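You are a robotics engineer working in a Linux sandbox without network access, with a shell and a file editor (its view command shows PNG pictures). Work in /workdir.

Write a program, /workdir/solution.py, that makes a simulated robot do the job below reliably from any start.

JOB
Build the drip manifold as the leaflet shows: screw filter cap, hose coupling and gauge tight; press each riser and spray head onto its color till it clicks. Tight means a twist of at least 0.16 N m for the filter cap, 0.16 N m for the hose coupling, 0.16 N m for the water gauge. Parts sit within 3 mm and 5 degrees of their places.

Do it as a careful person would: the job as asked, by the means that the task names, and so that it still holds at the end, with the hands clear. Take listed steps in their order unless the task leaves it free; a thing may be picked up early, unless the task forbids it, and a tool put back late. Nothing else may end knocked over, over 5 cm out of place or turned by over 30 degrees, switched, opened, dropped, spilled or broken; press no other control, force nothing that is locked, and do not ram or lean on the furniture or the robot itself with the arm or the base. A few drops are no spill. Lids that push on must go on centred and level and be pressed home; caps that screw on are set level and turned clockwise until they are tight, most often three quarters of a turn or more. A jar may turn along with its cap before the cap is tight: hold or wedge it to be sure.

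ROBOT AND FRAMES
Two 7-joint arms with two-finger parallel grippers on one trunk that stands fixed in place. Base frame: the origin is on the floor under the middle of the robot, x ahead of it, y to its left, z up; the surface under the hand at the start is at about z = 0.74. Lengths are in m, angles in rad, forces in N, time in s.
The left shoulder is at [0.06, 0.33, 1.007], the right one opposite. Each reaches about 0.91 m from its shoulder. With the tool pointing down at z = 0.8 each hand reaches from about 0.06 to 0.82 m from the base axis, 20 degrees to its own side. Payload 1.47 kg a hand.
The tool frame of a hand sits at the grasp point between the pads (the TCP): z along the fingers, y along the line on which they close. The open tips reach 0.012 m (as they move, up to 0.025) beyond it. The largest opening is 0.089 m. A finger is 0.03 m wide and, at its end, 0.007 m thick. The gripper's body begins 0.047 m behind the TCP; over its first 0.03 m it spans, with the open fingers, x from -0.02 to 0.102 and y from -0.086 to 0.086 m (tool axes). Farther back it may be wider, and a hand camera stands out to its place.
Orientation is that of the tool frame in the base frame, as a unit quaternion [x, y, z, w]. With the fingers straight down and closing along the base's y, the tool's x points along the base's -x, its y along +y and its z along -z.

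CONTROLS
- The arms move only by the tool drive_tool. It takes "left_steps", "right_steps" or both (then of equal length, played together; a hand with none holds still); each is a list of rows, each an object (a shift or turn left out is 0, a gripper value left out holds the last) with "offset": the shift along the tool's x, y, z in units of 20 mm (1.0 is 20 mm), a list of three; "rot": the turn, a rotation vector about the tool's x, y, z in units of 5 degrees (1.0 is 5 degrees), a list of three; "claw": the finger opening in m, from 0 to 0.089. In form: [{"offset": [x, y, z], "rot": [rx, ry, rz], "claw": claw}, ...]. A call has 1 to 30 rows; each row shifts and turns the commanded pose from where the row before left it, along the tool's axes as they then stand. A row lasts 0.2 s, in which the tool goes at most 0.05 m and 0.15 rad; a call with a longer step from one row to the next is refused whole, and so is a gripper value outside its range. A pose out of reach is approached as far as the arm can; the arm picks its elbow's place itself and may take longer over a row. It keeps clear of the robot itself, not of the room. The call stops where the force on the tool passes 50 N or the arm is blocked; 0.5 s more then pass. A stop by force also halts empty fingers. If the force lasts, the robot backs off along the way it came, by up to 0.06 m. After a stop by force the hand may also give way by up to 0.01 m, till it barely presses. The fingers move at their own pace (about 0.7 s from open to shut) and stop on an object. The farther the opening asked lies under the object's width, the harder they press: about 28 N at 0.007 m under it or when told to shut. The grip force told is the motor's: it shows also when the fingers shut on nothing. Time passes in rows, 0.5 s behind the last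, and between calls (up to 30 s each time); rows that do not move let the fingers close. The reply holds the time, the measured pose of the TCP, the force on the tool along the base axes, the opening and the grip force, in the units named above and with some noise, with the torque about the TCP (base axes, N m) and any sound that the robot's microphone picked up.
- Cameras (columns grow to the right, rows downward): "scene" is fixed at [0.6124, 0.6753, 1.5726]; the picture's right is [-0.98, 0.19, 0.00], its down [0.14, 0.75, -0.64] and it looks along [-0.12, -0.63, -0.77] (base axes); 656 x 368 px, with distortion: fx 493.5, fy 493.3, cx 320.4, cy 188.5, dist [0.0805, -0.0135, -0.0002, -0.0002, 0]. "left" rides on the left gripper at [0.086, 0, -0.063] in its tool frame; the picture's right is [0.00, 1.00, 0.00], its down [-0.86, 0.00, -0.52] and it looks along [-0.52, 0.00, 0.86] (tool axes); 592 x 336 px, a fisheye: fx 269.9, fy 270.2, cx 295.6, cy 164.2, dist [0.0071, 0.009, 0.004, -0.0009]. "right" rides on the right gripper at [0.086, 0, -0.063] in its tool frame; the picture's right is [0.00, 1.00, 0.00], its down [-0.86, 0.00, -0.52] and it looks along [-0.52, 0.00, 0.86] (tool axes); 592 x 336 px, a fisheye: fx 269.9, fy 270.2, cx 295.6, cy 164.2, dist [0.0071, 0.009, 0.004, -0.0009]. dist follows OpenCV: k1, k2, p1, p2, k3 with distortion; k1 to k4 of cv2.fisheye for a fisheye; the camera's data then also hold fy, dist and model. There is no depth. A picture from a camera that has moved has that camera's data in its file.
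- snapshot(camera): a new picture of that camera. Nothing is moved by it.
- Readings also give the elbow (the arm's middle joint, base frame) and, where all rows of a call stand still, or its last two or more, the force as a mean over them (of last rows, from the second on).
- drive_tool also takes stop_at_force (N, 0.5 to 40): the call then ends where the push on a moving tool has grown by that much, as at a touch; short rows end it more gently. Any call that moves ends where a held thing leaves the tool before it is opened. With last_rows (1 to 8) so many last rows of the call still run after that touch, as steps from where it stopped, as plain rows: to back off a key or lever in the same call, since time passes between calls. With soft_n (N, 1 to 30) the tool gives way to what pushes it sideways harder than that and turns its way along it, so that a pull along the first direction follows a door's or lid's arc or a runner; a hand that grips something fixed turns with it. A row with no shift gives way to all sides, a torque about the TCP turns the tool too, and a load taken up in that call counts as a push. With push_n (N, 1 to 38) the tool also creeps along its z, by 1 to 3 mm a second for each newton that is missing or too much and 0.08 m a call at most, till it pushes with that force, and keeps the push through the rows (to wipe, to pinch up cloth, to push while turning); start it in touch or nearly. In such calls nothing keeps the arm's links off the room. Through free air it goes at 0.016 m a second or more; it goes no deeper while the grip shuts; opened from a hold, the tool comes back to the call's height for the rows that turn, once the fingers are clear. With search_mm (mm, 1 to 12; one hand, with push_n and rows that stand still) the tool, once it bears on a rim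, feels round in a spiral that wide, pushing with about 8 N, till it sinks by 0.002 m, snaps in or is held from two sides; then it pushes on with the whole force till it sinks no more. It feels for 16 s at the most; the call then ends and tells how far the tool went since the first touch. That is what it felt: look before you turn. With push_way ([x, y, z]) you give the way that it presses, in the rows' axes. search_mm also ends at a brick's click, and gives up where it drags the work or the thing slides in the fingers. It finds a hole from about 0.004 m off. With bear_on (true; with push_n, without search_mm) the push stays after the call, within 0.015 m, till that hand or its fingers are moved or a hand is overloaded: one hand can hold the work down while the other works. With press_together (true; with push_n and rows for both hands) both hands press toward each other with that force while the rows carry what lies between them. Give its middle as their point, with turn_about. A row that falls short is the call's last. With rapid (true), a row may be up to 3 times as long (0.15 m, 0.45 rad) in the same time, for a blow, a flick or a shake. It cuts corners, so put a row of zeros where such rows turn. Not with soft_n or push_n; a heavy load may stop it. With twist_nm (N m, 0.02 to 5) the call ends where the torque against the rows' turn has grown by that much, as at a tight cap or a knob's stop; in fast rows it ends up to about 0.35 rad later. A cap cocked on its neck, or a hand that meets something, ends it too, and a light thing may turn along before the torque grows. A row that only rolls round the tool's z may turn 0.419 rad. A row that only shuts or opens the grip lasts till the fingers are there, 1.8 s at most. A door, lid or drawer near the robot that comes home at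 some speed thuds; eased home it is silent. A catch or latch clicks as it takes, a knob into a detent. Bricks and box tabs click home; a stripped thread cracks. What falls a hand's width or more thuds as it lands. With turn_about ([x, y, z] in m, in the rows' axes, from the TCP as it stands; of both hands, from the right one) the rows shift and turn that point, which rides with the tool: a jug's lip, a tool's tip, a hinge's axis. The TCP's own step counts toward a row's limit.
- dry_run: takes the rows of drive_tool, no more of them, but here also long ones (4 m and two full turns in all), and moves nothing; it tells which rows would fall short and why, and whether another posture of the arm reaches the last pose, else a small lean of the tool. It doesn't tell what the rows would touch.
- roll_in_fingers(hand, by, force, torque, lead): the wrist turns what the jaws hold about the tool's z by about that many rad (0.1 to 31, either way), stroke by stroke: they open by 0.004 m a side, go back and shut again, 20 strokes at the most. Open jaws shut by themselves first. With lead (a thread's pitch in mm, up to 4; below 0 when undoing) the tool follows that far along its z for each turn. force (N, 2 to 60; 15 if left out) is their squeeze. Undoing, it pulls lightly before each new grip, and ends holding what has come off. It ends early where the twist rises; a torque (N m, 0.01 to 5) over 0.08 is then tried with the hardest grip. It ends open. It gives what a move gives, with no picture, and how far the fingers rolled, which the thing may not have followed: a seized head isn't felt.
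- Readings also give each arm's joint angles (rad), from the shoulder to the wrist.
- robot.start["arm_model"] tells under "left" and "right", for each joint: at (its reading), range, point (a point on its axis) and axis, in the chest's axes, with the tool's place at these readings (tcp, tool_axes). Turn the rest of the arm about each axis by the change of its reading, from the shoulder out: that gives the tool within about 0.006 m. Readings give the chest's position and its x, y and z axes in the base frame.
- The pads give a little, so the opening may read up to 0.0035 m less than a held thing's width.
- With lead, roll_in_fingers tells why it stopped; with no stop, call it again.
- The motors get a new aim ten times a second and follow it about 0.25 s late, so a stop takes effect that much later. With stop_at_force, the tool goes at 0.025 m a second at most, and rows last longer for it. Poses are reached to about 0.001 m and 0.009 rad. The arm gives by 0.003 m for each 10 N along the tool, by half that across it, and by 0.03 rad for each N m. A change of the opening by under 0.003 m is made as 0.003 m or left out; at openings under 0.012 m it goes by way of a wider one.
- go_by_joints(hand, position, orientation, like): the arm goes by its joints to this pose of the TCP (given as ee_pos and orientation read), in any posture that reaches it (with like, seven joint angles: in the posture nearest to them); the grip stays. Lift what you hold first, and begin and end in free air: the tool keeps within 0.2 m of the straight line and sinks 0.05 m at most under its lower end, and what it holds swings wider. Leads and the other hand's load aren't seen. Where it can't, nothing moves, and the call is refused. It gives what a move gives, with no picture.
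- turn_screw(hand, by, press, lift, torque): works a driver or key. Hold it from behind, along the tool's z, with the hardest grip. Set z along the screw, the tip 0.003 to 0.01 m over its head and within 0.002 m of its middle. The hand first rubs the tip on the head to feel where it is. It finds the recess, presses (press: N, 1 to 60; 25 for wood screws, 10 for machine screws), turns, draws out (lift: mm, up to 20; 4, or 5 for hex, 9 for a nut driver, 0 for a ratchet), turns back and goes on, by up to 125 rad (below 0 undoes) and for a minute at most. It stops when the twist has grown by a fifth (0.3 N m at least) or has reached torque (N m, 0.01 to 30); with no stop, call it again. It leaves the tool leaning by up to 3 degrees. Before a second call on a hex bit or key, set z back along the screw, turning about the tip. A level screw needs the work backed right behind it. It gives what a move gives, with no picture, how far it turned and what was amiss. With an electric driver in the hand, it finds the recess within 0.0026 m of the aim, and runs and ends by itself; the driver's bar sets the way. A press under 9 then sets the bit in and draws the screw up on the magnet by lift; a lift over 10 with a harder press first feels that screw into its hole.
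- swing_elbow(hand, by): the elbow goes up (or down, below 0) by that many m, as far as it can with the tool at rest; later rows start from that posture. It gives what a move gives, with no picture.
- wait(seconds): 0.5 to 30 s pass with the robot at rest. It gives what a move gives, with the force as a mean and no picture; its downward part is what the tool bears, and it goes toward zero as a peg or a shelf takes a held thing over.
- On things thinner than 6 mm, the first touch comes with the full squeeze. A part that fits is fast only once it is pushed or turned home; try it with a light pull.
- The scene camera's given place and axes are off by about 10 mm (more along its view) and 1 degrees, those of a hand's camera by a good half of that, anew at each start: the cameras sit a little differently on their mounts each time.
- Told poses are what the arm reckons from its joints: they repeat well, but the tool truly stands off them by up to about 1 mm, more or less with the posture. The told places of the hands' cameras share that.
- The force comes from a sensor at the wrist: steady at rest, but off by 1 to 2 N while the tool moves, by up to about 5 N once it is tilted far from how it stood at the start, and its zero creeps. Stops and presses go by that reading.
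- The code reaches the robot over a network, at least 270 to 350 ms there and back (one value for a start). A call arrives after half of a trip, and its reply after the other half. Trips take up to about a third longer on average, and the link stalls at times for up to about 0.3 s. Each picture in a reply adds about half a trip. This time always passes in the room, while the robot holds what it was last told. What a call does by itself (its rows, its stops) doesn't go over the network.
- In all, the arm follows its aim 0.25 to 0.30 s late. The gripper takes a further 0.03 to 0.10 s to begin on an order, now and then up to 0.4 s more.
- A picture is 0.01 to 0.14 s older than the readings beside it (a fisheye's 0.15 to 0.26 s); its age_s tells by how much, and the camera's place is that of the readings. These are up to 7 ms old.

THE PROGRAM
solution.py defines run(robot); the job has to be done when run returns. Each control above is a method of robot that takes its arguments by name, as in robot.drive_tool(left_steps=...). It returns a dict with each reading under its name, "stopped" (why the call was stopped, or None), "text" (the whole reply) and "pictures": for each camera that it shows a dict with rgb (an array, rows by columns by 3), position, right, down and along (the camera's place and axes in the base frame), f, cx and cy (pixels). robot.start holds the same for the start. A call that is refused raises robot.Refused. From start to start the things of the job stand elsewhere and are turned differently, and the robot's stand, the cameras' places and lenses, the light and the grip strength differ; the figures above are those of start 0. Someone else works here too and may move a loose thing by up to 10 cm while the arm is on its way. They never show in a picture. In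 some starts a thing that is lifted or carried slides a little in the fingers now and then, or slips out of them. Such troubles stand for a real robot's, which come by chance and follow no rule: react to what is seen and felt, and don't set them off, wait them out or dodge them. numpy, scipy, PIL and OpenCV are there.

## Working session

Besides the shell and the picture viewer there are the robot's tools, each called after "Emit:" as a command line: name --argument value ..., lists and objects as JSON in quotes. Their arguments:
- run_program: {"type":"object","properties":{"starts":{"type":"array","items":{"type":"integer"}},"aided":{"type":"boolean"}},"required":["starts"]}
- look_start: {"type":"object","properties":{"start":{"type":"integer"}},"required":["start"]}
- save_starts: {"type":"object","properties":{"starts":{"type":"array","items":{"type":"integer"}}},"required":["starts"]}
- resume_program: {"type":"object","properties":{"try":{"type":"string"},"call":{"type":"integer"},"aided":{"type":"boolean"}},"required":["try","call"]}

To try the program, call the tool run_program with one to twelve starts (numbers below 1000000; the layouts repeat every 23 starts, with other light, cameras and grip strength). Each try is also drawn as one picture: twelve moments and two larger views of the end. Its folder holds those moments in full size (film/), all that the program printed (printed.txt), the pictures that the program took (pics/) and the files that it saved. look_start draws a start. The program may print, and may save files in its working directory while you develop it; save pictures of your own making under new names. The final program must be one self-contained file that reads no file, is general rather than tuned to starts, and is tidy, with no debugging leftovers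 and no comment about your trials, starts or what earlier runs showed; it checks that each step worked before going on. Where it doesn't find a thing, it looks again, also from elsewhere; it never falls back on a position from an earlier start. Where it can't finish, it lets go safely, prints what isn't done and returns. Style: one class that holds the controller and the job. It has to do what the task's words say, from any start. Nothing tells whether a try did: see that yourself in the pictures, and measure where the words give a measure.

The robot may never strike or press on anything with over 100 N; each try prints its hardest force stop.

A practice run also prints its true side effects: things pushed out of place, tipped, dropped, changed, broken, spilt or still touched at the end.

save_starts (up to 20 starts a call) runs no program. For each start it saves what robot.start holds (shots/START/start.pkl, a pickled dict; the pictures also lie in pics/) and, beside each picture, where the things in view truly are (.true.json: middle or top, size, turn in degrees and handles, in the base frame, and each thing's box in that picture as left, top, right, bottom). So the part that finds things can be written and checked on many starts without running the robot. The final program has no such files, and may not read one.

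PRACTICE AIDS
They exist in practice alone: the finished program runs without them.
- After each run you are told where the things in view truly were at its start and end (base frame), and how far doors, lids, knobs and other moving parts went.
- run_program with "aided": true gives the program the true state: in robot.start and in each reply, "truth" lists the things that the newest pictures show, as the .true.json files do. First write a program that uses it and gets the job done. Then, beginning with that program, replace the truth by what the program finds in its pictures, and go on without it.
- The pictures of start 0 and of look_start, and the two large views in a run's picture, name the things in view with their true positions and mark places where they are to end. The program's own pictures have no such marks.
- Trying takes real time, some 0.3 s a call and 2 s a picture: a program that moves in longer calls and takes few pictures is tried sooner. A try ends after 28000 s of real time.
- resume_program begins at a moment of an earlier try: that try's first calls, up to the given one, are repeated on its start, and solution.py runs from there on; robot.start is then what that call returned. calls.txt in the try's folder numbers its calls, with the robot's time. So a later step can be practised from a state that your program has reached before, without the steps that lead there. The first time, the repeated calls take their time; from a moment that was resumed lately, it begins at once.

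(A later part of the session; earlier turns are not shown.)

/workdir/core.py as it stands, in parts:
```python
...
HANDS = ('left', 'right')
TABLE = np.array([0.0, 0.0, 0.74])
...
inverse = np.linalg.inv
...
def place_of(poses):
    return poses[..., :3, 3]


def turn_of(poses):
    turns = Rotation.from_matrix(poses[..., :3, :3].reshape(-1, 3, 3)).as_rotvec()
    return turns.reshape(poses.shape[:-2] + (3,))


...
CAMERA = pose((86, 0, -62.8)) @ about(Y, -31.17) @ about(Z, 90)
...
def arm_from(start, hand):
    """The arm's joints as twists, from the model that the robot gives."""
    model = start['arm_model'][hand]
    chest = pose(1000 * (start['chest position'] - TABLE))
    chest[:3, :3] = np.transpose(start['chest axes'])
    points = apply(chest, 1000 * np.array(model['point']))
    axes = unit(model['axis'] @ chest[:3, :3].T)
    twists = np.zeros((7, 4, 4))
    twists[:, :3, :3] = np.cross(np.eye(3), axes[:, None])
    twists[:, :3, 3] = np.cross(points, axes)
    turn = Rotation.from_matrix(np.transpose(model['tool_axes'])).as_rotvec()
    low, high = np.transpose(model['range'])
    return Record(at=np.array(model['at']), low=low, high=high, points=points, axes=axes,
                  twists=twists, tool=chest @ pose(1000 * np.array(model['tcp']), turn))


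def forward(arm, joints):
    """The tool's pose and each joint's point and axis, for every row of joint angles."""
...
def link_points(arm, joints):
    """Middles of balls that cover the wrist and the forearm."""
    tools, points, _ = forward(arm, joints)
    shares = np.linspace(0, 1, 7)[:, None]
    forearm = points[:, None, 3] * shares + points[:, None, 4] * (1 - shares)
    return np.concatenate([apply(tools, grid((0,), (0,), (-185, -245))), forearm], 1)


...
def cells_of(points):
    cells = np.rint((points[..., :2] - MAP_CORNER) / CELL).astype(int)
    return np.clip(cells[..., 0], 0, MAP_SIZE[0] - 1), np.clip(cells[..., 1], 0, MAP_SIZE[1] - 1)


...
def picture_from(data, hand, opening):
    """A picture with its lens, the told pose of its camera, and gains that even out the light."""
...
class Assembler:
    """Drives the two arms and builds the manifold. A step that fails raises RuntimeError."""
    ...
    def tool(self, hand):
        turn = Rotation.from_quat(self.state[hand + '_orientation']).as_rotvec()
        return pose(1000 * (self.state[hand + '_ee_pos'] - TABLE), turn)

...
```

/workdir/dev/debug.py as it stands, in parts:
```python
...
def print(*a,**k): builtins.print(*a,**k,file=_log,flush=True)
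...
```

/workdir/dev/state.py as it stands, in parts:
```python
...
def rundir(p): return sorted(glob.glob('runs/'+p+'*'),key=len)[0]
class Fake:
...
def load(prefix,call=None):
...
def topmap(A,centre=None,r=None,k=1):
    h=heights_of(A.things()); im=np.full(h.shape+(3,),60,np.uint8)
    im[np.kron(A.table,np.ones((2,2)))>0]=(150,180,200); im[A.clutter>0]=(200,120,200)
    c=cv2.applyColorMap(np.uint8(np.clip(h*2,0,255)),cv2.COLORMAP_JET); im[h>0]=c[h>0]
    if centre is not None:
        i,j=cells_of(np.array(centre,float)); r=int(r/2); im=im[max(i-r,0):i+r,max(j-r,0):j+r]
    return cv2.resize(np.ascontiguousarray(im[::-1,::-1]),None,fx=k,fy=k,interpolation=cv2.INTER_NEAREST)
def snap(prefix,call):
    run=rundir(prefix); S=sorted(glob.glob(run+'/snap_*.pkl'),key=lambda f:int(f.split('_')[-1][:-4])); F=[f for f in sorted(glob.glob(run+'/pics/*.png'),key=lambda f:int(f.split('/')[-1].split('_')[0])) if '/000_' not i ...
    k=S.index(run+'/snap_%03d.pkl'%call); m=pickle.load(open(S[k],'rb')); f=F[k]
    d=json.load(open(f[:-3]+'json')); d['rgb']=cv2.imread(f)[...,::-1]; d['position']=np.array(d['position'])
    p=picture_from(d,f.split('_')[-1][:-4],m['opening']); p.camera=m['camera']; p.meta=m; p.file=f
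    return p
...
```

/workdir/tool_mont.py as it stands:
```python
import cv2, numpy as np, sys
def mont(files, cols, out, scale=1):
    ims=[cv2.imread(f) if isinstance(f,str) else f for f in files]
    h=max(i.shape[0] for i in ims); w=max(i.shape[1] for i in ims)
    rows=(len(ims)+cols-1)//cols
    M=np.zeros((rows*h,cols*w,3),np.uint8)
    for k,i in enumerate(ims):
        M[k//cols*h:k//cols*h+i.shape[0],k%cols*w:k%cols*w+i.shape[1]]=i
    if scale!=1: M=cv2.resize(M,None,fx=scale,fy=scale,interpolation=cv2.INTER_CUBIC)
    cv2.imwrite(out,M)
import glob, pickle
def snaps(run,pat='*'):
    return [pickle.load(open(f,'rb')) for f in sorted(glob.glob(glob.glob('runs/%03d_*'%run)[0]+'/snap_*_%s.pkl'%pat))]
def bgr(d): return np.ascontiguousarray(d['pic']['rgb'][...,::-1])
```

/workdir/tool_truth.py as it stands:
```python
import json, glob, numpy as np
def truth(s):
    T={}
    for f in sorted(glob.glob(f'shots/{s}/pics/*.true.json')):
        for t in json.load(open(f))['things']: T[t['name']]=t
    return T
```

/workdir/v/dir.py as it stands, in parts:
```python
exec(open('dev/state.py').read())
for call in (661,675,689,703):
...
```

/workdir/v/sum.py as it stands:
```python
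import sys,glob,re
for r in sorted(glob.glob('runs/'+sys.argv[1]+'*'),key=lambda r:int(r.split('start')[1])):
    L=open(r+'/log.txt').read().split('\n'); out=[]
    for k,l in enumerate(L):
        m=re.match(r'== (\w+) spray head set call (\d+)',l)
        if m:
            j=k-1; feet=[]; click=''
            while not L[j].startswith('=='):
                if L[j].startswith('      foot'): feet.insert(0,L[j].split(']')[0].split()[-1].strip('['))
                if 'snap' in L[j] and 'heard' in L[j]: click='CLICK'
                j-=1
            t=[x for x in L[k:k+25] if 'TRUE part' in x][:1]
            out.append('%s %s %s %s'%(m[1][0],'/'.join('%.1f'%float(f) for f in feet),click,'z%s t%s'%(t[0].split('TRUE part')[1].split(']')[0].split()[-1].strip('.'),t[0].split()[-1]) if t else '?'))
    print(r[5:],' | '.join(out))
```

```bash
cd /workdir && cat > v/sb.py <<'E'
import sys,glob,re
for r in sorted(glob.glob('runs/'+sys.argv[1]+'*'),key=lambda r:int(r.split('start')[1])):
    n=0; out=[]; last=None
    for l in open(r+'/log.txt'):
        if l[:1].isdigit(): n=int(l.split()[0])
        s=None
        if l.startswith(('Setback','Trying')): s=l.split(': ',1)[1].strip().replace('the ','').replace('spray ','')[:-1]
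        elif 'passed 50' in l or 'too high' in l or ('stopped in row' in l and 'as much as was asked' not in l and 'twist' not in l and 'torque' not in l): s='STOP '+l.split('hand): ')[-1][:30]
        if s:
            if s==last: out[-1]+=',%d'%n
            else: out.append('%s @%d'%(s,n))
            last=s
    print(r[5:],'; '.join(out)[:600])
E
./py v/sb.py 033; ./py v/sum.py 033
```

```text
033_start26 filter cap does not go onto its port @112; filter cap is not where it was @123,134; filter cap does not go onto its port @167; filter cap is not where it was @177,185,193,199; STOP the held thing left the tool;  @352; water gauge slipped from fingers @352; water gauge is not where it was @361; blue head is not on its port @694
033_start28 filter cap is not where it was @73; STOP the held thing left the tool;  @321; green riser slipped from fingers @321
033_start30 filter screen is not where it was @52; hose coupling is not on its port @162; STOP the held thing left the tool;  @582; blue head slipped from fingers @582
033_start40 blue head is not where it was @542
033_start42 STOP the held thing left the tool;  @498; blue head slipped from fingers @498; blue head is nowhere to be seen @564,595,626,657,688,719,750; blue head is not where it was @769; blue head is nowhere to be seen @798,829
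033_start43 
033_start44 STOP the held thing left the tool;  @136; hose coupling slipped from fingers @136; STOP the force on the tool passed i @430
033_start45 STOP the held thing left the tool;  @143; hose coupling slipped from fingers @143; STOP the force on the tool passed i @280; fingers missed red riser @282; STOP the force on the tool passed i @288; red riser is not on its port @304; STOP the held thing left the tool;  @321; red riser slipped from fingers @321; fingers missed red riser @356,364; red riser is not where it was @366; fingers missed red riser @374,382; STOP the force on the tool passed i @388; fingers missed red riser @390; STOP the held thing left the tool;  @396; fingers missed red riser @398
033_start48 hose coupling is not on its port @176; STOP the force on the tool passed i @239; hose coupling does not run down its thread @241,254; hose coupling is not on its port @256; hose coupling does not run down its thread @272,285,297,307
033_start49 STOP the force on the tool passed i @517
033_start60 STOP the held thing left the tool;  @137; hose coupling slipped from fingers @137; green head is not where it was @485; there is no room to grasp green head @485,488,491,494,497,500,503
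033_start26 r -2.1/-3.1/-4.3/-8.6 CLICK z118 t1 | y -3.8/-5.3/-6.3  z137 t2 | g -1.4/-2.2/-2.9/-4.1  z152 t2 | b -7.3  z26 t90 | b -3.4/-4.1/-5.2/-6.3  z166 t2
033_start28 r -1.9/-3.7/-8.0 CLICK z118 t1 | y -1.3/-2.1/-3.7/-7.9 CLICK z133 t1 | g -1.9/-2.4/-2.9/-4.2  z152 t2 | b -2.9/-5.0/-8.8 CLICK z163 t1
033_start30 r 1.2/1.1/4.2/0.9/-0.2/-4.8 CLICK z118 t4 | y -1.8/-2.9/-4.2/-8.4 CLICK z133 t1 | g 0.9/0.0/-1.1/-2.0  z152 t2 | b 1.3/0.8/-0.2/-0.5/-1.4  z167 t1
033_start40 r -2.1/-3.1/-4.7/-8.6 CLICK z118 t1 | y -1.5/-2.4/-3.0/-4.2  z137 t2 | g -2.2/-3.0/-4.5/-8.3 CLICK z148 t1 | b -1.7/-2.6/-4.2/-8.7 CLICK z163 t1
033_start42 r -2.5/-3.9/-5.2/-8.8 CLICK z118 t1 | y -2.7/-4.0/-7.5  z134 t1 | g -2.0/-4.3/-8.8 CLICK z148 t0
033_start43 r -2.7/-3.7/-5.1/-6.0  z121 t2 | y -1.6/-2.2/-2.7/-3.9  z137 t2 | g -1.9/-2.3/-4.0/-8.3 CLICK z148 t1 | b -2.3/-3.8/-8.1 CLICK z163 t1
033_start44 r -2.6/-3.2/-4.8/-5.4  z121 t2 | y -1.5/-2.2/-2.6/-3.9  z137 t2 | g -2.1/-3.2/-4.0/-4.8  z152 t3 | b -1.8/-2.4/-2.8/-4.3  z167 t2
033_start45 
033_start48 r -1.6/-2.2/-2.6/-4.0  z122 t2 | y -2.3/-3.7/-8.4 CLICK z133 t1 | g -2.5/-4.5/-8.5 CLICK z148 t1 | b -2.4/-3.2/-4.9/-8.8 CLICK z163 t1
033_start49 r -2.2/-3.4/-4.8/-8.2 CLICK z118 t1 | y -4.0/-5.9/-10.1 CLICK z133 t1 | g -0.9/-2.1/-2.5/-3.7  z152 t2 | b -1.1/-2.0/-3.1/-4.0  z167 t2
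033_start60 r -2.6/-3.6/-4.2/-5.3  z122 t2 | y -2.0/-3.4/-4.4/-5.6  z136 t2 | g -2.4/-3.7/-5.2/-5.8  z151 t2 | b -2.0/-3.0/-4.9/-8.6 CLICK z163 t1
```

```bash
cd /workdir && W=210 ./lg 033_start45 268 322 | grep -v "refit"
```

```text
268 l 1 t 558.2 [606.9 147.1 97.7] F [0.2 0.6 -0.1] w 41.6
269 l 1 t 559.5 [606.8 147.1 97.7] F [0.1 0.8 -0.5] w 50.8
270 l 4 t 561.3 [607.2 147. 142.9] F [0.2 0.7 -0.2] w 50.8
== red riser loose call 270 t 561.3 cpu 31
 pick right width 12.5 11 slant 90 direct True clutter True z [-0.09 -0.05 -0.99] [0.88 0.53 -0.33 1.73 0.21 1.02 0.01]
272 l 17 t 566.2 [288.8 478.3 328.8] F [0.2 0.5 -0.2] w 50.8 q [-0.34 -0.72 -0.15 2.35 -0.1 1.5 -2.03] 
273 r 1 t 567.9 [289.1 -478. 329.] F [0.1 0. 0.2] w 23.2
275 r 18 t 573.0 [517.6 -15.2 92.9] F [0.1 -0.2 -0.1] w 23.2 q [0.62 0.51 -0.03 1.74 0.03 1. 0.12] 
276 TRUE man [606. 132.] -94.0 TRUE part [503. -22. 8.] -42.0 95
 confirm 0.82 [503.75 -21.61 8.73] moved [0.03 0.26 -0.] axis [0.89 0.44 -0.1] 1.0
277 r 5 {'saf': 5} t 576.1 [520.4 -12.7 58.1] F [-0.1 0. 0.3] w 23.2
278 TRUE man [606. 132.] -94.0 TRUE part [503. -22. 8.] -42.0 95
 confirm 0.78 [504.22 -21.64 8.73] moved [0.47 -0.02 -0.] axis [0.89 0.44 -0.1] 1.0
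279 r 4 {'saf': 5} t 578.7 [520.7 -14. 34.1] F [0.1 -0.2 0.2] w 23.2
280 r 1 t 580.0 [521.6 -14. 37.5] F [0.7 -0.6 4.2] w 0.0 q 0.108 ['stopped in row 1 (right hand): the force on the tool passed its limit at 50 N (the readings are from after the stop); the commanded pose is now
281 r 1 t 581.7 [521.5 -14.1 37.4] F [0. -0.3 0.3] w 22.8
282 r 4 t 583.4 [520.2 -13.9 85.3] F [0.2 -0.3 0.3] w 22.8
Setback: the fingers missed the red riser.
== red riser loose call 282 t 583.4 cpu 31
 pick right width 12.5 11 slant 90 direct True clutter True z [-0.09 -0.05 -0.99] [0.64 0.51 -0.05 1.73 0.05 1.01 0.11]
283 r 2 t 584.9 [518.1 -14.9 92.6] F [0.1 0. 0.2] w 22.8
284 TRUE man [606. 132.] -94.0 TRUE part [501. -17. 8.] 104.0 95
 confirm 0.83 [501.44 -15.97 8.73] moved [-2.78 5.67 -0.] axis [0.92 0.39 -0.1] 0.998
285 r 5 {'saf': 5} t 588.0 [518.7 -8.6 58.3] F [0. -0.3 0.3] w 22.8
286 TRUE man [606. 132.] -94.0 TRUE part [501. -17. 8.] 104.0 95
 confirm 0.78 [501.1 -15.98 8.73] moved [-0.34 -0.01 -0.] axis [0.92 0.39 -0.1] 1.0
287 r 4 {'saf': 5} t 590.8 [517.8 -8.9 34.4] F [0. 0. 0.4] w 22.8
288 r 1 t 591.9 [518.6 -7.1 36.9] F [0.6 1. 3.4] w 9.9 q 0.162 ['stopped in row 1 (right hand): the force on the tool passed its limit at 50 N (the readings are from after the stop); the commanded pose is now t
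289 TRUE man [606. 132.] -94.0 TRUE part [498. -11. 8.] 109.0 95
290 r 3 t 594.0 [518.1 -9.1 64.6] F [-0.2 -0.1 0.5] w 9.9
== red riser held call 290 t 594.0 cpu 32
292 r 27 t 600.8 [579.8 95.5 133.8] F [-0.1 -0.4 0.1] w 9.9 q [1.43 0.84 -0.55 1.81 -1.81 1.01 2.74] 
293 TRUE man [606. 132.] -94.0 TRUE part [500. -17. 8.] 106.0 95
 hold [0.19 0.17 0.21 0.19] [0. 0. 0.] -0.0 true-old [-106.76 116.24 -103.9] tilt 0 95
294 r 4 {'saf': 4} t 603.3 [574.1 95.5 117.8] F [0.2 -0.5 0.6] w 9.9
295 TRUE man [606. 132.] -94.0 TRUE part [500. -17. 8.] 106.0 95
 hold [0.16 0.07 0.16 0.15] [0. 0. 0.] -0.0 true-old [-91.93 114.98 -97.15] tilt 0 95
296 r 2 {'saf': 4} t 605.1 [573.9 96. 115.9] F [0.1 -0.6 0.4] w 9.9
297 r 6 {'push_n': 5.4} t 607.2 [573.8 96.1 101.6] F [0.1 -0.3 0.5] w 9.9
 foot [0.22 -6.87 -6.48] tilt 0.2
298 r 6 {'push_n': 10.4} t 609.2 [574.1 95.8 76.9] F [-0.2 -0.2 2.3] w 9.9
 foot [0.49 -6.48 -31.14] tilt 0.3
299 r 1 t 610.5 [574. 96. 77.] F [0.1 0.4 1.6] w 18.9
300 r 4 t 612.4 [573.5 95.2 131.5] F [-0.3 -0.4 0.4] w 18.9
== red riser set call 300 t 612.4 cpu 32
302 r 20 t 617.9 [603.6 93.1 185.2] F [0.1 -0.3 0.4] w 18.9 q [0.59 0.9 0.14 0.84 -0.11 1.41 1.23] 
303 r 1 t 619.2 [603.6 93. 185.3] F [0. -0.3 0.4] w 40.0
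304 TRUE man [606. 132.] -94.0 TRUE part [500. -17. 8.] 106.0 95
Setback: the red riser is not on its port.
== red riser lost call 304 t 619.2 cpu 33
306 r 23 t 626.0 [289.8 -478. 330.2] F [0.2 -0.2 0.1] w 40.0 q [-0.16 -0.74 -0.27 2.34 -0.18 1.52 -1.93] 
308 l 18 t 631.1 [599.9 89.5 229.7] F [0.4 0.9 -0.3] w 50.8 q [0.01 0.38 0.55 1.62 -0.39 1.13 1.2] 
309 TRUE man [606. 132.] -94.0 TRUE part [500. -17. 8.] 106.0 95
 search red riser 0.81 (array([500.38, -16.47, 8.73]), array([0.91, 0.39, -0.1]))
== red riser loose call 309 t 631.1 cpu 33
 pick left width 12.5 11 slant 90 direct True clutter True z [-0.09 -0.04 -0.99] [0.09 0.61 0.63 1.73 -0.3 0.98 1.22]
310 l 1 t 633.9 [599.9 89.8 229.9] F [0.2 0.9 -0.2] w 23.7
312 l 6 t 636.5 [513.9 -11.3 92.8] F [0.5 1. -0.3] w 23.7
313 TRUE man [606. 132.] -94.0 TRUE part [500. -17. 8.] 106.0 95
 confirm 0.79 [500.68 -17.2 8.73] moved [0.29 -0.73 -0.] axis [0.91 0.4 -0.1] 1.0
314 l 6 {'saf': 5} t 639.8 [514. -10.4 52.7] F [0.2 0.9 -0.4] w 23.7
315 TRUE man [606. 132.] -94.0 TRUE part [500. -17. 8.] 106.0 95
 confirm 0.74 [500.64 -17.28 8.73] moved [-0.03 -0.09 -0.] axis [0.91 0.39 -0.1] 1.0
316 l 4 {'saf': 5} t 642.4 [513.4 -10.8 28.2] F [0.4 0.8 -0.5] w 23.7
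317 l 1 t 643.7 [513.6 -10.4 28.4] F [0.6 0.5 -0.4] w 12.9
318 TRUE man [606. 132.] -94.0 TRUE part [500. -16. 8.] 107.0 94
319 l 3 t 645.7 [513.5 -11.2 58.2] F [0.3 0.6 -1.] w 12.9
== red riser held call 319 t 645.7 cpu 34
321 l 24 t 648.8 [498.5 47. 170.1] F [0.5 0.9 -0.7] w 0.0 q [0.2 0.41 0.57 1.72 -0.48 1.31 1.38] ['heard: thud', 'stopped in row 8 (left hand): the held thing left the tool; the commanded pose is now the measur
Setback: the red riser slipped from the fingers.
== red riser lost call 321 t 648.8 cpu 34
322 l 4 t 650.5 [498.5 46.8 210.3] F [0. 0.6 -1.] w 0.0
```

```bash
cd /workdir && sed -n '/^def picture_from/,/^def /p' core.py; grep -n "^CAMERA" -A2 core.py; cat > v/cam.py <<'E'
exec(open('dev/state.py').read())
import re
for run in sorted(glob.glob('runs/033*')):
    run=run[5:]; out={}
    for h in HANDS:
        f=sorted(glob.glob(rundir(run)+'/pics/*_%s.json'%h))
    L=open(rundir(run)+'/log.txt').read().split('\n'); last={}; D={'l':[],'r':[]}
    S=sorted(int(f.split('_')[-1][:-4]) for f in glob.glob(rundir(run)+'/snap_*.pkl'))
    F=[f for f in sorted(glob.glob(rundir(run)+'/pics/*.json'),key=lambda f:int(f.split('/')[-1].split('_')[0])) if '/000_' not in f and 'scene' not in f and 'true' not in f]
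    for l in L:
        m=re.match(r'(\d+) ([lr]) \d+ .*? t [\d.]+ \[([^\]]*)\]',l)
        if m: last[m[2]]=np.array(m[3].split(),float)
        m=re.match(r'(\d+) snapshot (l|r)',l)
        if m and m[2] in last:
            d=json.load(open(F[S.index(int(m[1]))])); cam=np.eye(4); cam[:3,:3]=np.array([d['right'],d['down'],d['along']]).T; cam[:3,3]=1000*(np.array(d['position'])-TABLE)
            t=cam@inverse(CAMERA); D[m[2]].append([int(m[1]),*(t[:3,:3].T@(last[m[2]]-place_of(t)))])
    print(run,*[(h,np.median(np.array(v)[:,1:],0),np.abs(np.array(v)[:,1:]).max(0)) for h,v in D.items()])
    if '45' in run: print(np.array(D['r']))
E
./py v/cam.py
```

```text
def picture_from(data, hand, opening):
    """A picture with its lens, the told pose of its camera, and gains that even out the light."""
    rgb = np.ascontiguousarray(data['rgb'])
    pixels = rgb[::4, ::4].reshape(-1, 3).astype(float)
    ratios = pixels / (pixels[:, 1:2] + 1)
    wood = pixels[(np.abs(ratios - WOOD) < 0.12).all(1) & (pixels[:, 1] > 70) & (pixels[:, 0] < 252)]
    if len(wood) < 100:
        wood = 180 * WOOD[None]
    gains = WOOD / np.median(wood / wood[:, 1:2], 0) / np.percentile(wood[:, 1], 60)
    turn = Rotation.from_matrix(np.transpose([data['right'], data['down'], data['along']]))
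    told = pose(1000 * (data['position'] - TABLE), turn.as_rotvec())
    tool = told @ inverse(CAMERA)
    return Record(rgb=rgb, gains=gains.astype(np.float32), hand=hand, told=told, camera=told, tool=tool,
                  fingers=moved(finger_shape(opening), tool), bend=[float(k) for k in data['dist']],
                  focal=np.array([data['f'], data['fy']]), middle=np.array([data['cx'], data['cy']]))


def bending(picture, angle):
98:CAMERA = pose((86, 0, -62.8)) @ about(Y, -31.17) @ about(Z, 90)
99-OPEN = 89.0
100-
033_start26 ('l', array([ 1.19,  0.05, -2.91]), array([2.43, 0.96, 3.77])) ('r', array([-0.1 , -0.18, -0.08]), array([1.53, 0.8 , 0.78]))
033_start28 ('l', array([-0.1 ,  0.03, -0.2 ]), array([1.02, 0.58, 0.94])) ('r', array([-0.3 ,  0.14,  0.12]), array([1.09, 0.92, 0.83]))
033_start30 ('l', array([-0.3 , -0.17, -0.43]), array([1.16, 1.  , 1.31])) ('r', array([-2.21, -0.45, -1.12]), array([2.95, 1.26, 1.79]))
033_start40 ('l', array([-0.25, -0.14, -0.28]), array([1.15, 0.77, 0.93])) ('r', array([-0.47, -0.2 , -0.11]), array([1.15, 0.76, 1.31]))
033_start42 ('l', array([-0.18,  0.2 , -0.28]), array([1.11, 0.91, 1.13])) ('r', array([-0.59,  0.39, -0.16]), array([1.32, 1.27, 1.06]))
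033_start43 ('l', array([-0.11,  0.03, -0.26]), array([1.04, 0.95, 0.88])) ('r', array([-0.56,  0.05, -0.1 ]), array([1.2 , 0.96, 0.69]))
033_start44 ('l', array([-0.37,  0.21, -0.25]), array([0.92, 0.82, 0.76])) ('r', array([-0.21,  0.34, -0.05]), array([0.92, 0.81, 0.44]))
033_start45 ('l', array([-0.46, -0.06, -0.48]), array([1.18, 0.82, 1.31])) ('r', array([ 4.48, -0.19, -6.9 ]), array([4.82, 1.11, 7.71]))
[[ 29.     4.57  -0.14  -7.21]
 [ 32.     4.63  -0.66  -7.71]
 [ 35.     4.11  -1.03  -6.37]
 [ 38.     3.75  -1.11  -7.03]
 [ 41.     3.28   0.09  -7.13]
 [ 44.     3.31   0.05  -7.14]
 [ 47.     4.11   0.36  -6.77]
 [276.     3.22   0.24  -6.08]
 [278.     2.91  -0.21  -7.05]
 [284.     2.66  -0.01  -6.82]
 [286.     2.99  -0.01  -6.42]
 [289.     2.8   -0.01  -6.93]
 [293.     4.58   0.68  -6.92]
 [295.     4.48   0.21  -6.89]
 [304.     3.16   0.67  -6.88]
 [350.     4.74  -0.04  -6.91]
 [352.     4.53  -0.2   -6.5 ]
 [358.     4.49  -0.52  -7.13]
 [360.     4.48  -0.11  -6.84]
 [366.     4.53  -0.18  -7.  ]
 [368.     4.64  -0.27  -6.64]
 [370.     4.82  -0.41  -6.59]
 [376.     4.49  -0.36  -6.83]
 [378.     4.55  -0.64  -6.83]
 [384.     4.43  -0.41  -7.08]
 [386.     4.6   -0.66  -6.81]
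 [392.     4.41  -0.33  -6.92]
 [394.     4.48  -0.54  -7.09]]
033_start48 ('l', array([-0.01, -0.06, -0.09]), array([0.8 , 1.18, 0.99])) ('r', array([0.01, 0.37, 0.07]), array([1.01, 0.92, 0.91]))
033_start49 ('l', array([-0.33,  0.22, -0.48]), array([1.23, 0.81, 0.86])) ('r', array([-0.68,  0.11, -0.18]), array([1.15, 0.95, 0.91]))
033_start60 ('l', array([-0.06,  0.31, -0.33]), array([1.02, 0.85, 0.75])) ('r', array([ 0.  ,  0.37, -0.16]), array([1.09, 1.32, 0.97]))
```

```bash
cd /workdir && cat > v/cam2.py <<'E'
exec(open('dev/state.py').read())
for s in range(26):
    st=pickle.load(open(f'shots/{s}/start.pkl','rb')); A=Assembler(Fake(st)); out=[]
    for h in HANDS:
        p=picture_from(st['pictures'][h],h,89); m=inverse(A.tool(h))@p.tool
        out+=[place_of(m).round(1),np.degrees(turn_of(m)).round(1)]
    print(s,*out)
E
./py v/cam2.py; sed -i "s#runs/033\*#runs/0[23][0-9]*#; s#if '45' in run.*##; s#print(run,\*\[(h,np.median.*#v={h:np.median(np.array(v)[:,1:],0) for h,v in D.items() if v}; b={h:x for h,x in v.items() if length(x-[-.3,.1,-.25])>.8}; b and print(run,b)#" v/cam.py; ./py v/cam.py 2>&1 | tail -40
```

```text
0 [ 0.4 -0.4  0.3] [-0.   0.1 -0.1] [ 0.3 -0.7  0.4] [ 0.1  0.1 -0.1]
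1 [-0.2  0.2  0.7] [ 0. -0.  0.] [0.5 0.8 0.3] [ 0.1 -0.  -0. ]
2 [ 0.4 -0.4  0.2] [-0.1 -0.   0.1] [-0.3 -0.7  0.1] [-0.  -0.   0.1]
3 [0.4 0.4 0.6] [-0.   0.  -0.1] [0.6 0.3 0.1] [-0.1  0.1 -0. ]
4 [-0.2  0.3  0.3] [ 0.   0.  -0.1] [0.4 0.3 0. ] [ 0.  0. -0.]
5 [0.5 0.1 0.1] [-0.1 -0.1  0. ] [ 0.1 -0.6  0. ] [-0.1 -0.   0. ]
6 [0.  0.5 0.4] [ 0.  0. -0.] [0.7 0.3 0.1] [ 0.   0.1 -0.1]
7 [-0.1  0.3  0.6] [-0.1  0.1 -0.1] [0.7 0.9 0.2] [-0.  0. -0.]
8 [ 0.9 -0.   0.3] [ 0.1  0.  -0. ] [ 0.3 -0.5  0. ] [0.2 0.  0. ]
9 [ 0.4 -0.2  0.4] [ 0.1  0.  -0. ] [ 0.2 -0.6  0.1] [ 0.1  0.  -0.1]
10 [0.1 0.5 0.9] [-0.1  0.   0.1] [0.7 0.3 0.2] [-0.1  0.1  0.1]
11 [-0.5  0.2  0.5] [ 0.  -0.1  0.1] [-0.1  0.8 -0.2] [ 0.1 -0.1  0. ]
12 [3.7 0.4 2.6] [-0.1 -0.  -0. ] [0.7 0.1 0.1] [-0.  -0.   0.1]
13 [-0.5 -0.1  0.4] [-0.  -0.1  0.1] [-0.1  0.3 -0.1] [-0.  -0.   0.1]
14 [-0.  0.  0.] [-0.1  0.1  0. ] [0.1 0.6 0.2] [-0.1  0.   0.1]
15 [ 0.4 -0.3  0.3] [0.1 0.1 0. ] [ 0.6 -0.4  0.1] [-0.   0.1  0.1]
16 [ 0.5 -0.6  0.5] [ 0.   0.1 -0. ] [-0.5 -0.   0.1] [ 0.1  0.1 -0. ]
17 [0.  0.2 0.3] [0. 0. 0.] [0.3 0.3 0.1] [-0. -0.  0.]
18 [-0.1 -0.   0.2] [0.1 0.  0. ] [0.2 0.6 0.2] [ 0.1  0.1 -0. ]
19 [-0.  -0.7  0.4] [-0.   0.1  0.1] [-0.7  0.3  0. ] [ 0.   0.  -0.1]
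20 [ 0.8 -0.5  0.6] [ 0.1  0.1 -0. ] [-0.2 -1.   0.2] [0.2 0.  0. ]
21 [-0.  -0.   0.6] [ 0.  -0.   0.1] [0.9 0.4 0.1] [ 0.  -0.   0.1]
22 [ 0.  -0.3 -0.1] [ 0.1 -0.   0.1] [-0.5  0.4 -0.2] [ 0.1 -0.  -0. ]
23 [0.9 0.2 0.5] [-0.1  0.   0.1] [ 0.3 -0.7  0.2] [-0.2  0.   0. ]
24 [ 0.2 -0.3  0.5] [ 0. -0. -0.] [-0.1  0.4  0.1] [ 0.1 -0.   0. ]
25 [ 0.2 -0.4  0. ] [-0.  0. -0.] [-0.4 -0.2 -0.2] [ 0.1  0.  -0. ]
024_start52 {'l': array([-1.04, -0.45,  0.01])}
025_start12 {'l': array([-3.37,  0.04, -2.26])}
026_start12 {'l': array([ -4.91,   0.52, -11.34]), 'r': array([-1.63,  0.17, 14.74])}
030_start27 {'r': array([0.3 , 0.59, 0.19])}
031_start37 {'r': array([ 0.26, -0.65,  0.31])}
031_start38 {'r': array([-0.63, -0.26,  0.47])}
031_start82 {'r': array([ 0.2 , -0.47,  0.05])}
032_start32 {'l': array([ 0.05,  0.78, 23.47]), 'r': array([-3.37, -0.22, 19.54])}
033_start26 {'l': array([ 1.19,  0.05, -2.91])}
033_start30 {'r': array([-2.21, -0.45, -1.12])}
033_start45 {'r': array([ 4.48, -0.19, -6.9 ])}
```

```bash
cd /workdir && W=200 ./lg 033_start48 128 258 | grep -v "refit" | sed -E 's/ q [-0-9.]+ \["stopped.*(force on the tool changed|torque).*/ STOP/; s/ q \[.*//' | cut -c1-150
```

```text
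129 l 30 t 270.8 [453.8 286.5 132.7] F [-0.7 0. 0.8] w 40.7
130 l 2 t 272.0 [453.8 286.2 94.8] F [-0.5 -0.1 0.5] w 40.7
131 TRUE man [570. 120.] -95.0 TRUE part [451. 292. 13.] 112.0 104
 confirm 0.74 [451.8 292.58 13.1] moved [-0.15 -0.18 -0.] axis [-0.37 0.9 -0.24] 1.0
132 l 6 {'saf': 5} t 275.4 [454.2 284.9 54.4] F [-0.2 -0.1 0.4] w 40.7
133 TRUE man [570. 120.] -95.0 TRUE part [451. 292. 13.] 112.0 104
 confirm 0.75 [451.94 292.25 13.1] moved [0.14 -0.33 -0.] axis [-0.36 0.9 -0.24] 1.0
134 l 4 {'saf': 5} t 278.4 [455.1 285.1 29.5] F [-0.3 -0.3 0.4] w 40.7
135 l 1 t 279.7 [455.1 285.2 29.6] F [-0.2 0. 0.4] w 30.0
136 TRUE man [570. 120.] -95.0 TRUE part [452. 292. 13.] 111.0 104
137 l 3 t 281.8 [455. 285.6 59.3] F [-0.5 -0.3 -0.5] w 30.0
== hose coupling held call 137 t 281.8 cpu 26
139 l 30 t 289.3 [558.3 254.1 170.2] F [-0.1 -0.2 -0.5] w 30.0
140 l 12 t 292.6 [586.3 283. 106.9] F [-0.3 -0.4 -0.7] w 30.0
141 TRUE man [570. 120.] -95.0 TRUE part [585. 269. 118.] 84.0 1
 hold [0.72 0.36 0.33 0.35] [0. 0.39 0.] 0.0 true-old [0.23 0.68 0.7] tilt 0 1
142 l 4 {'saf': 4} t 295.2 [585.8 283.8 86.7] F [-0.1 -0.3 -0.4] w 30.0
143 TRUE man [570. 120.] -95.0 TRUE part [584. 270. 98.] 84.0 1
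 hold [0.69 0.32 0.33 0.3] [0. -0.05 0.] 0.0 true-old [0.25 0.95 0.42] tilt 0 1
144 l 2 {'saf': 4} t 297.1 [586.2 284.6 85.8] F [-0.1 -0.3 -0.1] w 30.0
145 l 6 {'push_n': 4.9} t 299.2 [589.7 284.2 82.6] F [-0.3 -0.3 -0.4] w 30.0 q -2.405 ['the left wrist leant on something, up to 25 N']
 foot [0.46 3.78 0.56] tilt 1.2
146 l 2 t 300.4 [586.6 285.1 94.4] F [-0.4 -0.4 -0.6] w 30.0 q -2.388 ['the left wrist leant on something, up to 25 N']
147 TRUE man [570. 120.] -95.0 TRUE part [585. 271. 106.] 84.0 1
 hold [0.71 0.36 0.32 0.3] [0. 0.12 0.] 0.0 true-old [0.73 0.55 0.51] tilt 0 1
148 l 3 {'saf': 4} t 302.7 [588.2 285.3 86.7] F [-0.7 -0.2 -0.4] w 30.0
149 l 6 {'push_n': 4.6} t 304.7 [590.7 284.6 82.6] F [-0.5 -0.4 -0.3] w 30.0 q -2.402 ['the left wrist leant on something, up to 22 N']
 foot [0.3 4.77 0.57] tilt 1.0
150 l 2 t 306.1 [587.5 285.1 95.3] F [-0.2 -0.3 -0.5] w 30.0 q -2.382 ['the left wrist leant on something, up to 22 N']
151 TRUE man [570. 120.] -95.0 TRUE part [586. 271. 107.] 84.0 1
 hold [0.72 0.52 0.34 0.29] [0. 0.03 0.] 0.0 true-old [0.82 0.63 0.84] tilt 0 1
152 l 3 {'saf': 4} t 308.1 [585. 284.2 86.9] F [-0.3 -0.2 -0.6] w 30.0
153 l 6 {'push_n': 4.4} t 310.3 [588.3 284. 83.4] F [-0.1 -0.1 -0.1] w 30.0 q -2.403 ['the left wrist leant on something, up to 22 N']
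 foot [0.82 1.97 1.37] tilt 1.1
154 l 3 t 311.8 [585.2 284.3 95.8] F [0.1 -0.5 -0.1] w 30.0 q -2.382 ['the left wrist leant on something, up to 22 N']
155 TRUE man [570. 120.] -95.0 TRUE part [584. 271. 108.] 84.0 1
 hold [0.71 0.54 0.33 0.31] [0. -0.05 0.] 0.0 true-old [0.57 0.16 0.35] tilt 0 1
156 l 3 {'saf': 4} t 313.9 [587. 286.2 85.7] F [-0.3 -0.6 -0.5] w 30.0
157 l 6 {'push_n': 4.5} t 316.0 [590.8 285.7 83.4] F [-0.9 -0.7 0.] w 30.0 q -2.393 ['the left wrist leant on something, up to 24 N']
 foot [-1.04 4.47 1.37] tilt 0.9
158 l 2 t 317.4 [587.4 286.1 95.] F [-0.1 -0.6 -0.6] w 30.0 q -2.381 ['the left wrist leant on something, up to 24 N']
159 TRUE man [570. 120.] -96.0 TRUE part [586. 272. 106.] 84.0 1
 hold [0.72 0.53 0.32 0.28] [0. 0.11 0.] 0.0 true-old [0.24 0.48 0.65] tilt 0 1
160 l 3 {'saf': 4} t 319.5 [585.4 282.7 86.4] F [-0.3 -0.5 -0.5] w 30.0
161 l 6 {'push_n': 4.5} t 321.6 [589. 282.6 82.9] F [-0.1 -0.3 -0.3] w 30.0 q -2.402 ['the left wrist leant on something, up to 24 N']
 foot [2.36 2.41 0.87] tilt 1.1
162 l 3 t 323.1 [586. 283.4 95.9] F [-0.3 -0.4 -0.7] w 30.0 q -2.377 ['the left wrist leant on something, up to 24 N']
163 TRUE man [570. 120.] -96.0 TRUE part [585. 270. 107.] 84.0 1
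 hold [0.73 0.43 0.34 0.3] [0. -0.03 0.] 0.0 true-old [0.61 0. 0.33] tilt 0 1
164 l 3 {'saf': 4} t 325.3 [584.8 286.6 86.2] F [-0.3 -0.4 -0.6] w 30.0
165 l 6 {'push_n': 4.4} t 327.4 [588.5 286.2 83.4] F [-0.4 -0.4 -0.2] w 30.0 q -2.4 ['the left wrist leant on something, up to 22 N']
 foot [-1.18 2.26 1.33] tilt 1.1
166 l 2 t 328.6 [585.4 286.4 95.4] F [-0.3 -0.5 -0.5] w 30.0 q -2.382 ['the left wrist leant on something, up to 22 N']
167 TRUE man [570. 120.] -96.0 TRUE part [584. 272. 107.] 84.0 1
 hold [0.72 0.54 0.32 0.3] [0. 0.02 0.] 0.0 true-old [1.01 0.38 1.29] tilt 0 1
168 l 3 {'saf': 4} t 330.8 [587.1 283.2 86.8] F [-0.3 -0.2 -0.4] w 30.0
169 l 6 {'push_n': 4.6} t 332.9 [590.4 282.9 81.8] F [0. -0.4 -0.7] w 30.0 q -2.396 ['the left wrist leant on something, up to 21 N']
 foot [2.68 4.09 -0.27] tilt 1.0
170 l 1 t 334.6 [589.7 283.3 81.3] F [0. -0.2 0.2] w 36.0 q -2.391 ['the left wrist leant on something, up to 21 N']
171 l 4 t 336.3 [587.3 284.1 130.8] F [0. -0.3 0.3] w 36.0 q -2.34 ['the left wrist leant on something, up to 16 N']
== hose coupling set call 171 t 336.3 cpu 27
 stroke left slant 0 angle 5.24 [0.33 0.32 -0.24 1.95 0.1 0.88 2.57]
173 l 30 t 343.9 [548.7 270.3 199.4] F [-0.4 -0.1 0.] w 36.0
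174 l 18 t 348.5 [586.3 271.4 122.1] F [-0.5 -0.5 0.5] w 36.0
175 l 1 t 350.1 [586.3 271.4 122.3] F [-0.3 -0.3 0.5] w 38.8
176 TRUE man [570. 120.] -96.0 TRUE part [585. 269. 82.] 86.0 0
Setback: the hose coupling is not on its port.
== hose coupling lost call 176 t 350.1 cpu 27
178 l 30 t 358.2 [582.4 275.2 230.7] F [-0.2 -0.6 0.1] w 38.8
179 TRUE man [570. 120.] -96.0 TRUE part [585. 269. 82.] 86.0 0
== hose coupling set call 179 t 358.2 cpu 27
 stroke left slant 0 angle 5.24 [0.33 0.32 -0.24 1.95 0.1 0.88 2.56]
181 l 30 t 366.4 [585.7 269.6 122.3] F [-0.1 -0.4 0.1] w 38.8
182 l 1 t 367.5 [584.9 270.1 122.3] F [-0.1 -0.1 0.2] w 38.8
183 TRUE man [570. 120.] -96.0 TRUE part [585. 269. 82.] 86.0 0
184 l 5 {'saf': 5} t 370.7 [585.7 268.9 89.1] F [0. -0.2 0.5] w 38.8
185 l 1 t 372.1 [585.7 269.1 88.7] F [0.4 -0.3 1.] w 30.0
186 l 2 t 373.4 [585.7 269. 88.7] F [-1. -0.3 2.8] w 30.0
187 l 18 {'twist_nm': 0.08} t 377.9 [585.5 269.4 87.6] F [-0.7 -0.3 0.1] w 29.5
188 l 1 t 379.2 [585.2 269. 87.4] F [-0.7 -0.2 0.4] w 38.8
189 l 18 t 383.8 [585.6 269.8 86.4] F [-0.2 -0.1 0.1] w 38.8
190 l 2 t 385.1 [584.6 269.4 96.1] F [-0.7 -0.5 -0.1] w 38.8
191 l 1 t 386.5 [584.9 269.3 97.] F [-0.5 -1.1 1.6] w 28.8
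192 l 2 t 387.8 [585.2 269.5 97.1] F [-2.1 -1.7 4.4] w 28.8
193 l 18 {'twist_nm': 0.08} t 395.1 [585.3 269.4 97.5] F [-2. -0.2 6.4] w 28.8
194 l 1 t 396.9 [585.1 269.5 97.4] F [-0.3 0. 0.1] w 38.8
195 l 18 t 401.4 [585.1 270.9 94.7] F [-0.4 -0.2 0.6] w 38.8
196 l 2 t 402.8 [584.7 269.3 93.8] F [-0.5 -0.2 0.3] w 38.8
197 l 1 t 404.1 [584.8 269.3 94.] F [-0.7 -0.6 0.6] w 29.5
198 l 2 t 405.4 [584.8 269.3 94.] F [-1.9 -0.1 3.9] w 29.5
199 l 18 {'twist_nm': 0.08} t 410.6 [585.2 269.1 92.3] F [-0.9 -0.5 0.7] w 29.3
200 l 1 t 411.9 [585.2 269.1 92.3] F [-0.5 -0.4 0.3] w 39.2
201 l 18 t 416.4 [585.5 269.2 92.] F [-0.3 0.1 0.1] w 39.2
202 l 2 t 417.7 [585.1 270.8 91.9] F [-0.2 -0.2 0.] w 39.2
203 l 1 t 419.1 [585.1 270.6 92.] F [-0.7 -0.6 0.2] w 28.8
204 l 2 t 420.4 [585.1 270.6 92.] F [-1.3 -0.2 2.5] w 28.8
205 l 18 {'twist_nm': 0.08} t 426.8 [584.1 270.4 91.1] F [-1.3 -1.8 1.] w 28.8
206 l 1 t 428.3 [585.5 270.8 91.2] F [-0.8 -0.2 0.1] w 39.2
207 l 18 t 432.8 [585.2 269.8 90.7] F [-0.6 -0.2 0.3] w 39.2
208 l 2 t 434.2 [585.5 271.2 90.7] F [-0.3 -0.6 0.5] w 39.2
209 l 1 t 435.6 [585.3 270.9 90.6] F [-0.9 -1.2 0.3] w 28.8
210 l 2 t 436.9 [585.3 270.9 90.6] F [-2.5 -0.8 4.] w 28.8
211 l 18 {'twist_nm': 0.08} t 443.0 [584.6 271.2 89.5] F [-1.4 -0.4 4.1] w 29.3
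212 l 1 t 444.6 [585.2 271.4 89.] F [-0.5 -0.3 0.5] w 39.2
213 l 18 t 449.1 [585.3 271. 89.4] F [-0.7 -0.3 0.2] w 39.2
214 l 2 t 450.4 [585. 270.9 88.4] F [-0.7 -0.3 0.2] w 39.2
215 l 1 t 451.9 [584.8 270.6 88.5] F [-0.3 -0.5 0.] w 29.3
216 l 2 t 453.2 [584.9 270.7 88.5] F [-0.7 -0.4 2.1] w 29.3
217 l 18 {'twist_nm': 0.08} t 458.1 [584.9 270.8 87.3] F [-0.4 -0.2 0.7] w 29.3
218 l 1 t 459.4 [584.9 270.9 87.3] F [-0.4 0. 0.] w 39.2
219 l 18 t 463.9 [585.1 271.3 87.4] F [-0.6 0. -0.3] w 39.2
220 l 2 t 465.3 [585. 269.7 88.] F [-0.4 -0.4 -0.1] w 39.2
221 l 1 t 466.6 [585.6 269.4 87.8] F [-0.7 0.1 0.2] w 29.3
222 l 2 t 467.9 [585.8 269.3 87.8] F [-2.5 0.2 3.7] w 29.3
223 l 18 {'twist_nm': 0.08} t 473.0 [586.3 269.8 87.] F [0.6 1.5 2.5] w 29.3
224 l 1 t 474.3 [585.2 269.8 85.6] F [-0.3 0. -0.1] w 39.2
225 l 18 t 478.8 [585.7 269.4 86.4] F [-0.6 -0.3 0.1] w 39.2
226 l 2 t 480.1 [585.2 271.2 87.7] F [-0.2 -0.3 0.2] w 39.2
227 l 1 t 481.3 [585.3 271. 87.8] F [-0.2 -0.6 0.2] w 28.8
228 l 2 t 482.6 [585.4 271. 87.7] F [-2.3 -0.3 4.] w 28.8
229 l 18 {'twist_nm': 0.08} t 488.4 [584.1 270.5 87.4] F [-5.2 0.8 5.6] w 28.8
230 l 1 t 490.1 [583.8 270.5 87.3] F [-0.6 0.1 0.3] w 39.2
231 l 18 t 494.6 [585. 270.9 86.4] F [-0.6 -0.3 -0.1] w 39.2
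232 l 2 t 495.9 [585.5 270.6 88.7] F [-0.7 -0.2 0.1] w 39.2
233 l 1 t 497.3 [585.5 270.7 88.6] F [-0.1 -0.6 -0.3] w 28.8
234 l 2 t 498.6 [585.7 270.6 88.6] F [-2.3 -0.2 3.4] w 28.8
235 l 18 {'twist_nm': 0.08} t 505.9 [585.7 270.3 87.5] F [-0.6 0.3 2.5] w 29.3
236 l 1 t 507.2 [585.1 270.2 86.5] F [-0.7 -0.1 0.4] w 39.2
237 l 1 t 508.4 [585.2 270.3 86.6] F [-0.9 0.1 0.1] w 28.8
238 l 18 t 512.9 [585.5 270.2 86.5] F [-0.8 0.2 -0.2] w 28.8
239 l 14 {'saf': 3} t 514.6 [585.5 270.5 93.1] F [-0.7 0.7 0.9] w 28.8
240 l 1 t 516.0 [585.5 270.4 93.1] F [-0.5 0.2 0.1] w 39.2
241 l 4 t 517.6 [585.5 270.2 138.4] F [-0.8 0.1 -0.2] w 39.2
Setback: the hose coupling does not run down its thread.
== hose coupling set call 241 t 517.6 cpu 28
 stroke left slant 0 angle 5.24 [0.33 0.32 -0.24 1.95 0.1 0.88 2.56]
243 l 5 t 520.3 [585.3 270.6 121.7] F [-0.7 -0.2 -0.1] w 39.2
244 TRUE man [570. 122.] -96.0 TRUE part [585. 271. 91.] -141.0 0
245 l 5 {'saf': 5} t 523.4 [585.7 270.6 88.6] F [-0.7 0. 0.] w 39.2
246 l 1 t 524.9 [585.6 270.7 88.9] F [-1.3 0. 0.5] w 28.8
247 l 2 t 526.2 [585.6 270.7 88.9] F [-2.6 0. 3.8] w 28.8
248 l 18 {'twist_nm': 0.08} t 532.8 [585.7 270.8 87.] F [-0.6 -0.3 -0.2] w 28.8
249 l 1 t 534.1 [585.7 270.8 87.1] F [-0.8 0. -0.4] w 38.8
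250 l 1 t 535.4 [585.7 270.7 87.1] F [-0.8 0.2 -0.1] w 28.8
251 l 18 t 539.9 [585.7 270.6 88.8] F [-2.6 -0.4 4.] w 28.8
252 l 14 {'saf': 3} t 541.6 [584.7 270.5 88.9] F [-3.3 -0.1 -0.2] w 28.8
253 l 1 t 542.9 [586.3 271.2 88.9] F [-0.4 0. -0.4] w 38.8
254 l 4 t 544.6 [585.4 271.4 134.1] F [-0.5 -0.3 -0.1] w 39.2
Setback: the hose coupling does not run down its thread.
== hose coupling set call 254 t 544.6 cpu 28
 stroke left slant 0 angle 5.24 [0.33 0.32 -0.24 1.95 0.1 0.88 2.56]
255 l 2 t 546.1 [586.1 271.2 122.3] F [-0.8 0.1 -0.1] w 39.2
256 TRUE man [570. 122.] -95.0 TRUE part [584. 271. 91.] -141.0 0
Setback: the hose coupling is not on its port.
== hose coupling lost call 256 t 546.1 cpu 29
258 l 18 t 551.9 [580.9 270.5 230.] F [-0.5 0. -0.1] w 39.2
```

```bash
cd /workdir && grep -c "leant\|struck\|bumped\|rammed" runs/0[23]*/log.txt | grep -v ":0"; grep -oh "\['.*\]\|\[\".*\]" runs/0[23]*/log.txt | grep -v "part\|^\[\]" | sed -E 's/[0-9]+(\.[0-9]+)?/N/g; s/left|right/H/g' | tr ',' '\n' | cut -c1-150 | sort | uniq -c | sort -rn | head -30; grep "^140 \|^139 " runs/033_start48/log.txt; sed -n '/^def link_points/,/^# ---/p' core.py
```

```text
runs/033_start48/log.txt:15
    387 ['heard: snap']
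    249 ['stops so far: N
    236  the hardest at N N']
    187 ['stopped in row N (H hand): the torque grew by the amount asked; the commanded pose is now the measured one']
    152  as far along as the tool got"]
    148 ["stopped in row N (H hand): the force on the tool changed by as much as was asked; the commanded pose now lies on the row's line
     18  'stopped in row N (H hand): the force on the tool passed its limit at N N (the readings are from after the stop); the commanded pose is now the measu
     15 ['the H wrist leant on something
     15 ['stopped in row N (H hand): the held thing H the tool; the commanded pose is now the measured one']
     15  up to N N']
     15  the hardest at N N'
      9 ['heard: snap'
      6 ['stopped in row N (H hand): the force on the tool passed its limit at N N (the readings are from after the stop); the commanded pose is now the measu
      6 ['heard: thud']
      6  'stopped in row N (H hand): the held thing H the tool; the commanded pose is now the measured one']
      5 ['heard: thud'
      4  "stopped in row N (H hand): the force on the tool changed by as much as was asked; the commanded pose now lies on the row's line
      2 ['stopped in row N (H hand): the arm was blocked (hand on something outside); the commanded pose is now the measured one']
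      2 ['heard: thud
      2  thud
      2  'stops so far: N
      1  thud']
      1  thud'
139 l 30  t 289.3 [558.3 254.1 170.2] F [-0.1 -0.2 -0.5] T [ 0.07 -0.01  0.01] w 30.0 q [-0.68  0.62  0.47  1.8   0.88  1.48 -1.38] 
140 l 12  t 292.6 [586.3 283.  106.9] F [-0.3 -0.4 -0.7] T [ 0.03 -0.01  0.05] w 30.0 q [-0.79  1.07  0.56  1.53  0.82  1.57 -2.38] 
def link_points(arm, joints):
    """Middles of balls that cover the wrist and the forearm."""
    tools, points, _ = forward(arm, joints)
    shares = np.linspace(0, 1, 7)[:, None]
    forearm = points[:, None, 3] * shares + points[:, None, 4] * (1 - shares)
    return np.concatenate([apply(tools, grid((0,), (0,), (-185, -245))), forearm], 1)


# ---------------------------------------------------------------- the things of the job
```

```bash
cd /workdir && cat > v/w.py <<'E'
exec(open('dev/state.py').read())
A=load('033_start48',137); q=np.array([[-0.79,1.07,0.56,1.53,0.82,1.57,-2.38]])
t,pts,_=forward(A.arms['left'],q); print(t[0]); print(pts[0]); lp=link_points(A.arms['left'],q)[0]; print(lp)
im=topmap(A); 
for p in lp:
    i,j=cells_of(p); cv2.circle(im,(int(im.shape[1]-1-j),int(im.shape[0]-1-i)),28,(0,0,255),1)
s=cv2.imread('shots/2/pics/000_scene.png') if os.path.exists('shots/2/pics/000_scene.png') else cv2.imread(glob.glob('shots/2/*/*scene.png')[0])
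im=im[im.shape[0]//6:]; k=368/im.shape[0]; 
cv2.imwrite('v/a.png',np.hstack([cv2.resize(im,None,fx=k,fy=k),s]))
E
./py v/w.py; ls runs/033_start48/film
```

```text
[[ -0.    -1.    -0.09 586.44]
 [ -0.01   0.09  -1.   286.13]
 [  1.    -0.    -0.01 103.96]
 [  0.     0.     0.     1.  ]]
[[ 59.9  330.   267.3 ]
 [ 59.9  330.   267.3 ]
 [240.84 512.55 407.96]
 [275.65 508.08 368.93]
 [557.08 536.32 160.79]
 [557.08 536.32 160.79]
 [600.4  435.28 105.06]]
[[603.65 470.32 105.41]
 [609.24 530.06 105.89]
 [557.08 536.32 160.79]
 [510.17 531.61 195.48]
 [463.27 526.91 230.17]
 [416.36 522.2  264.86]
 [369.46 517.5  299.55]
 [322.55 512.79 334.24]
 [275.65 508.08 368.93]]
00_0s.png
01_43s.png
02_97s.png
03_139s.png
04_193s.png
05_289s.png
06_458s.png
07_637s.png
08_834s.png
09_975s.png
10_1140s.png
11_1327s.png
```

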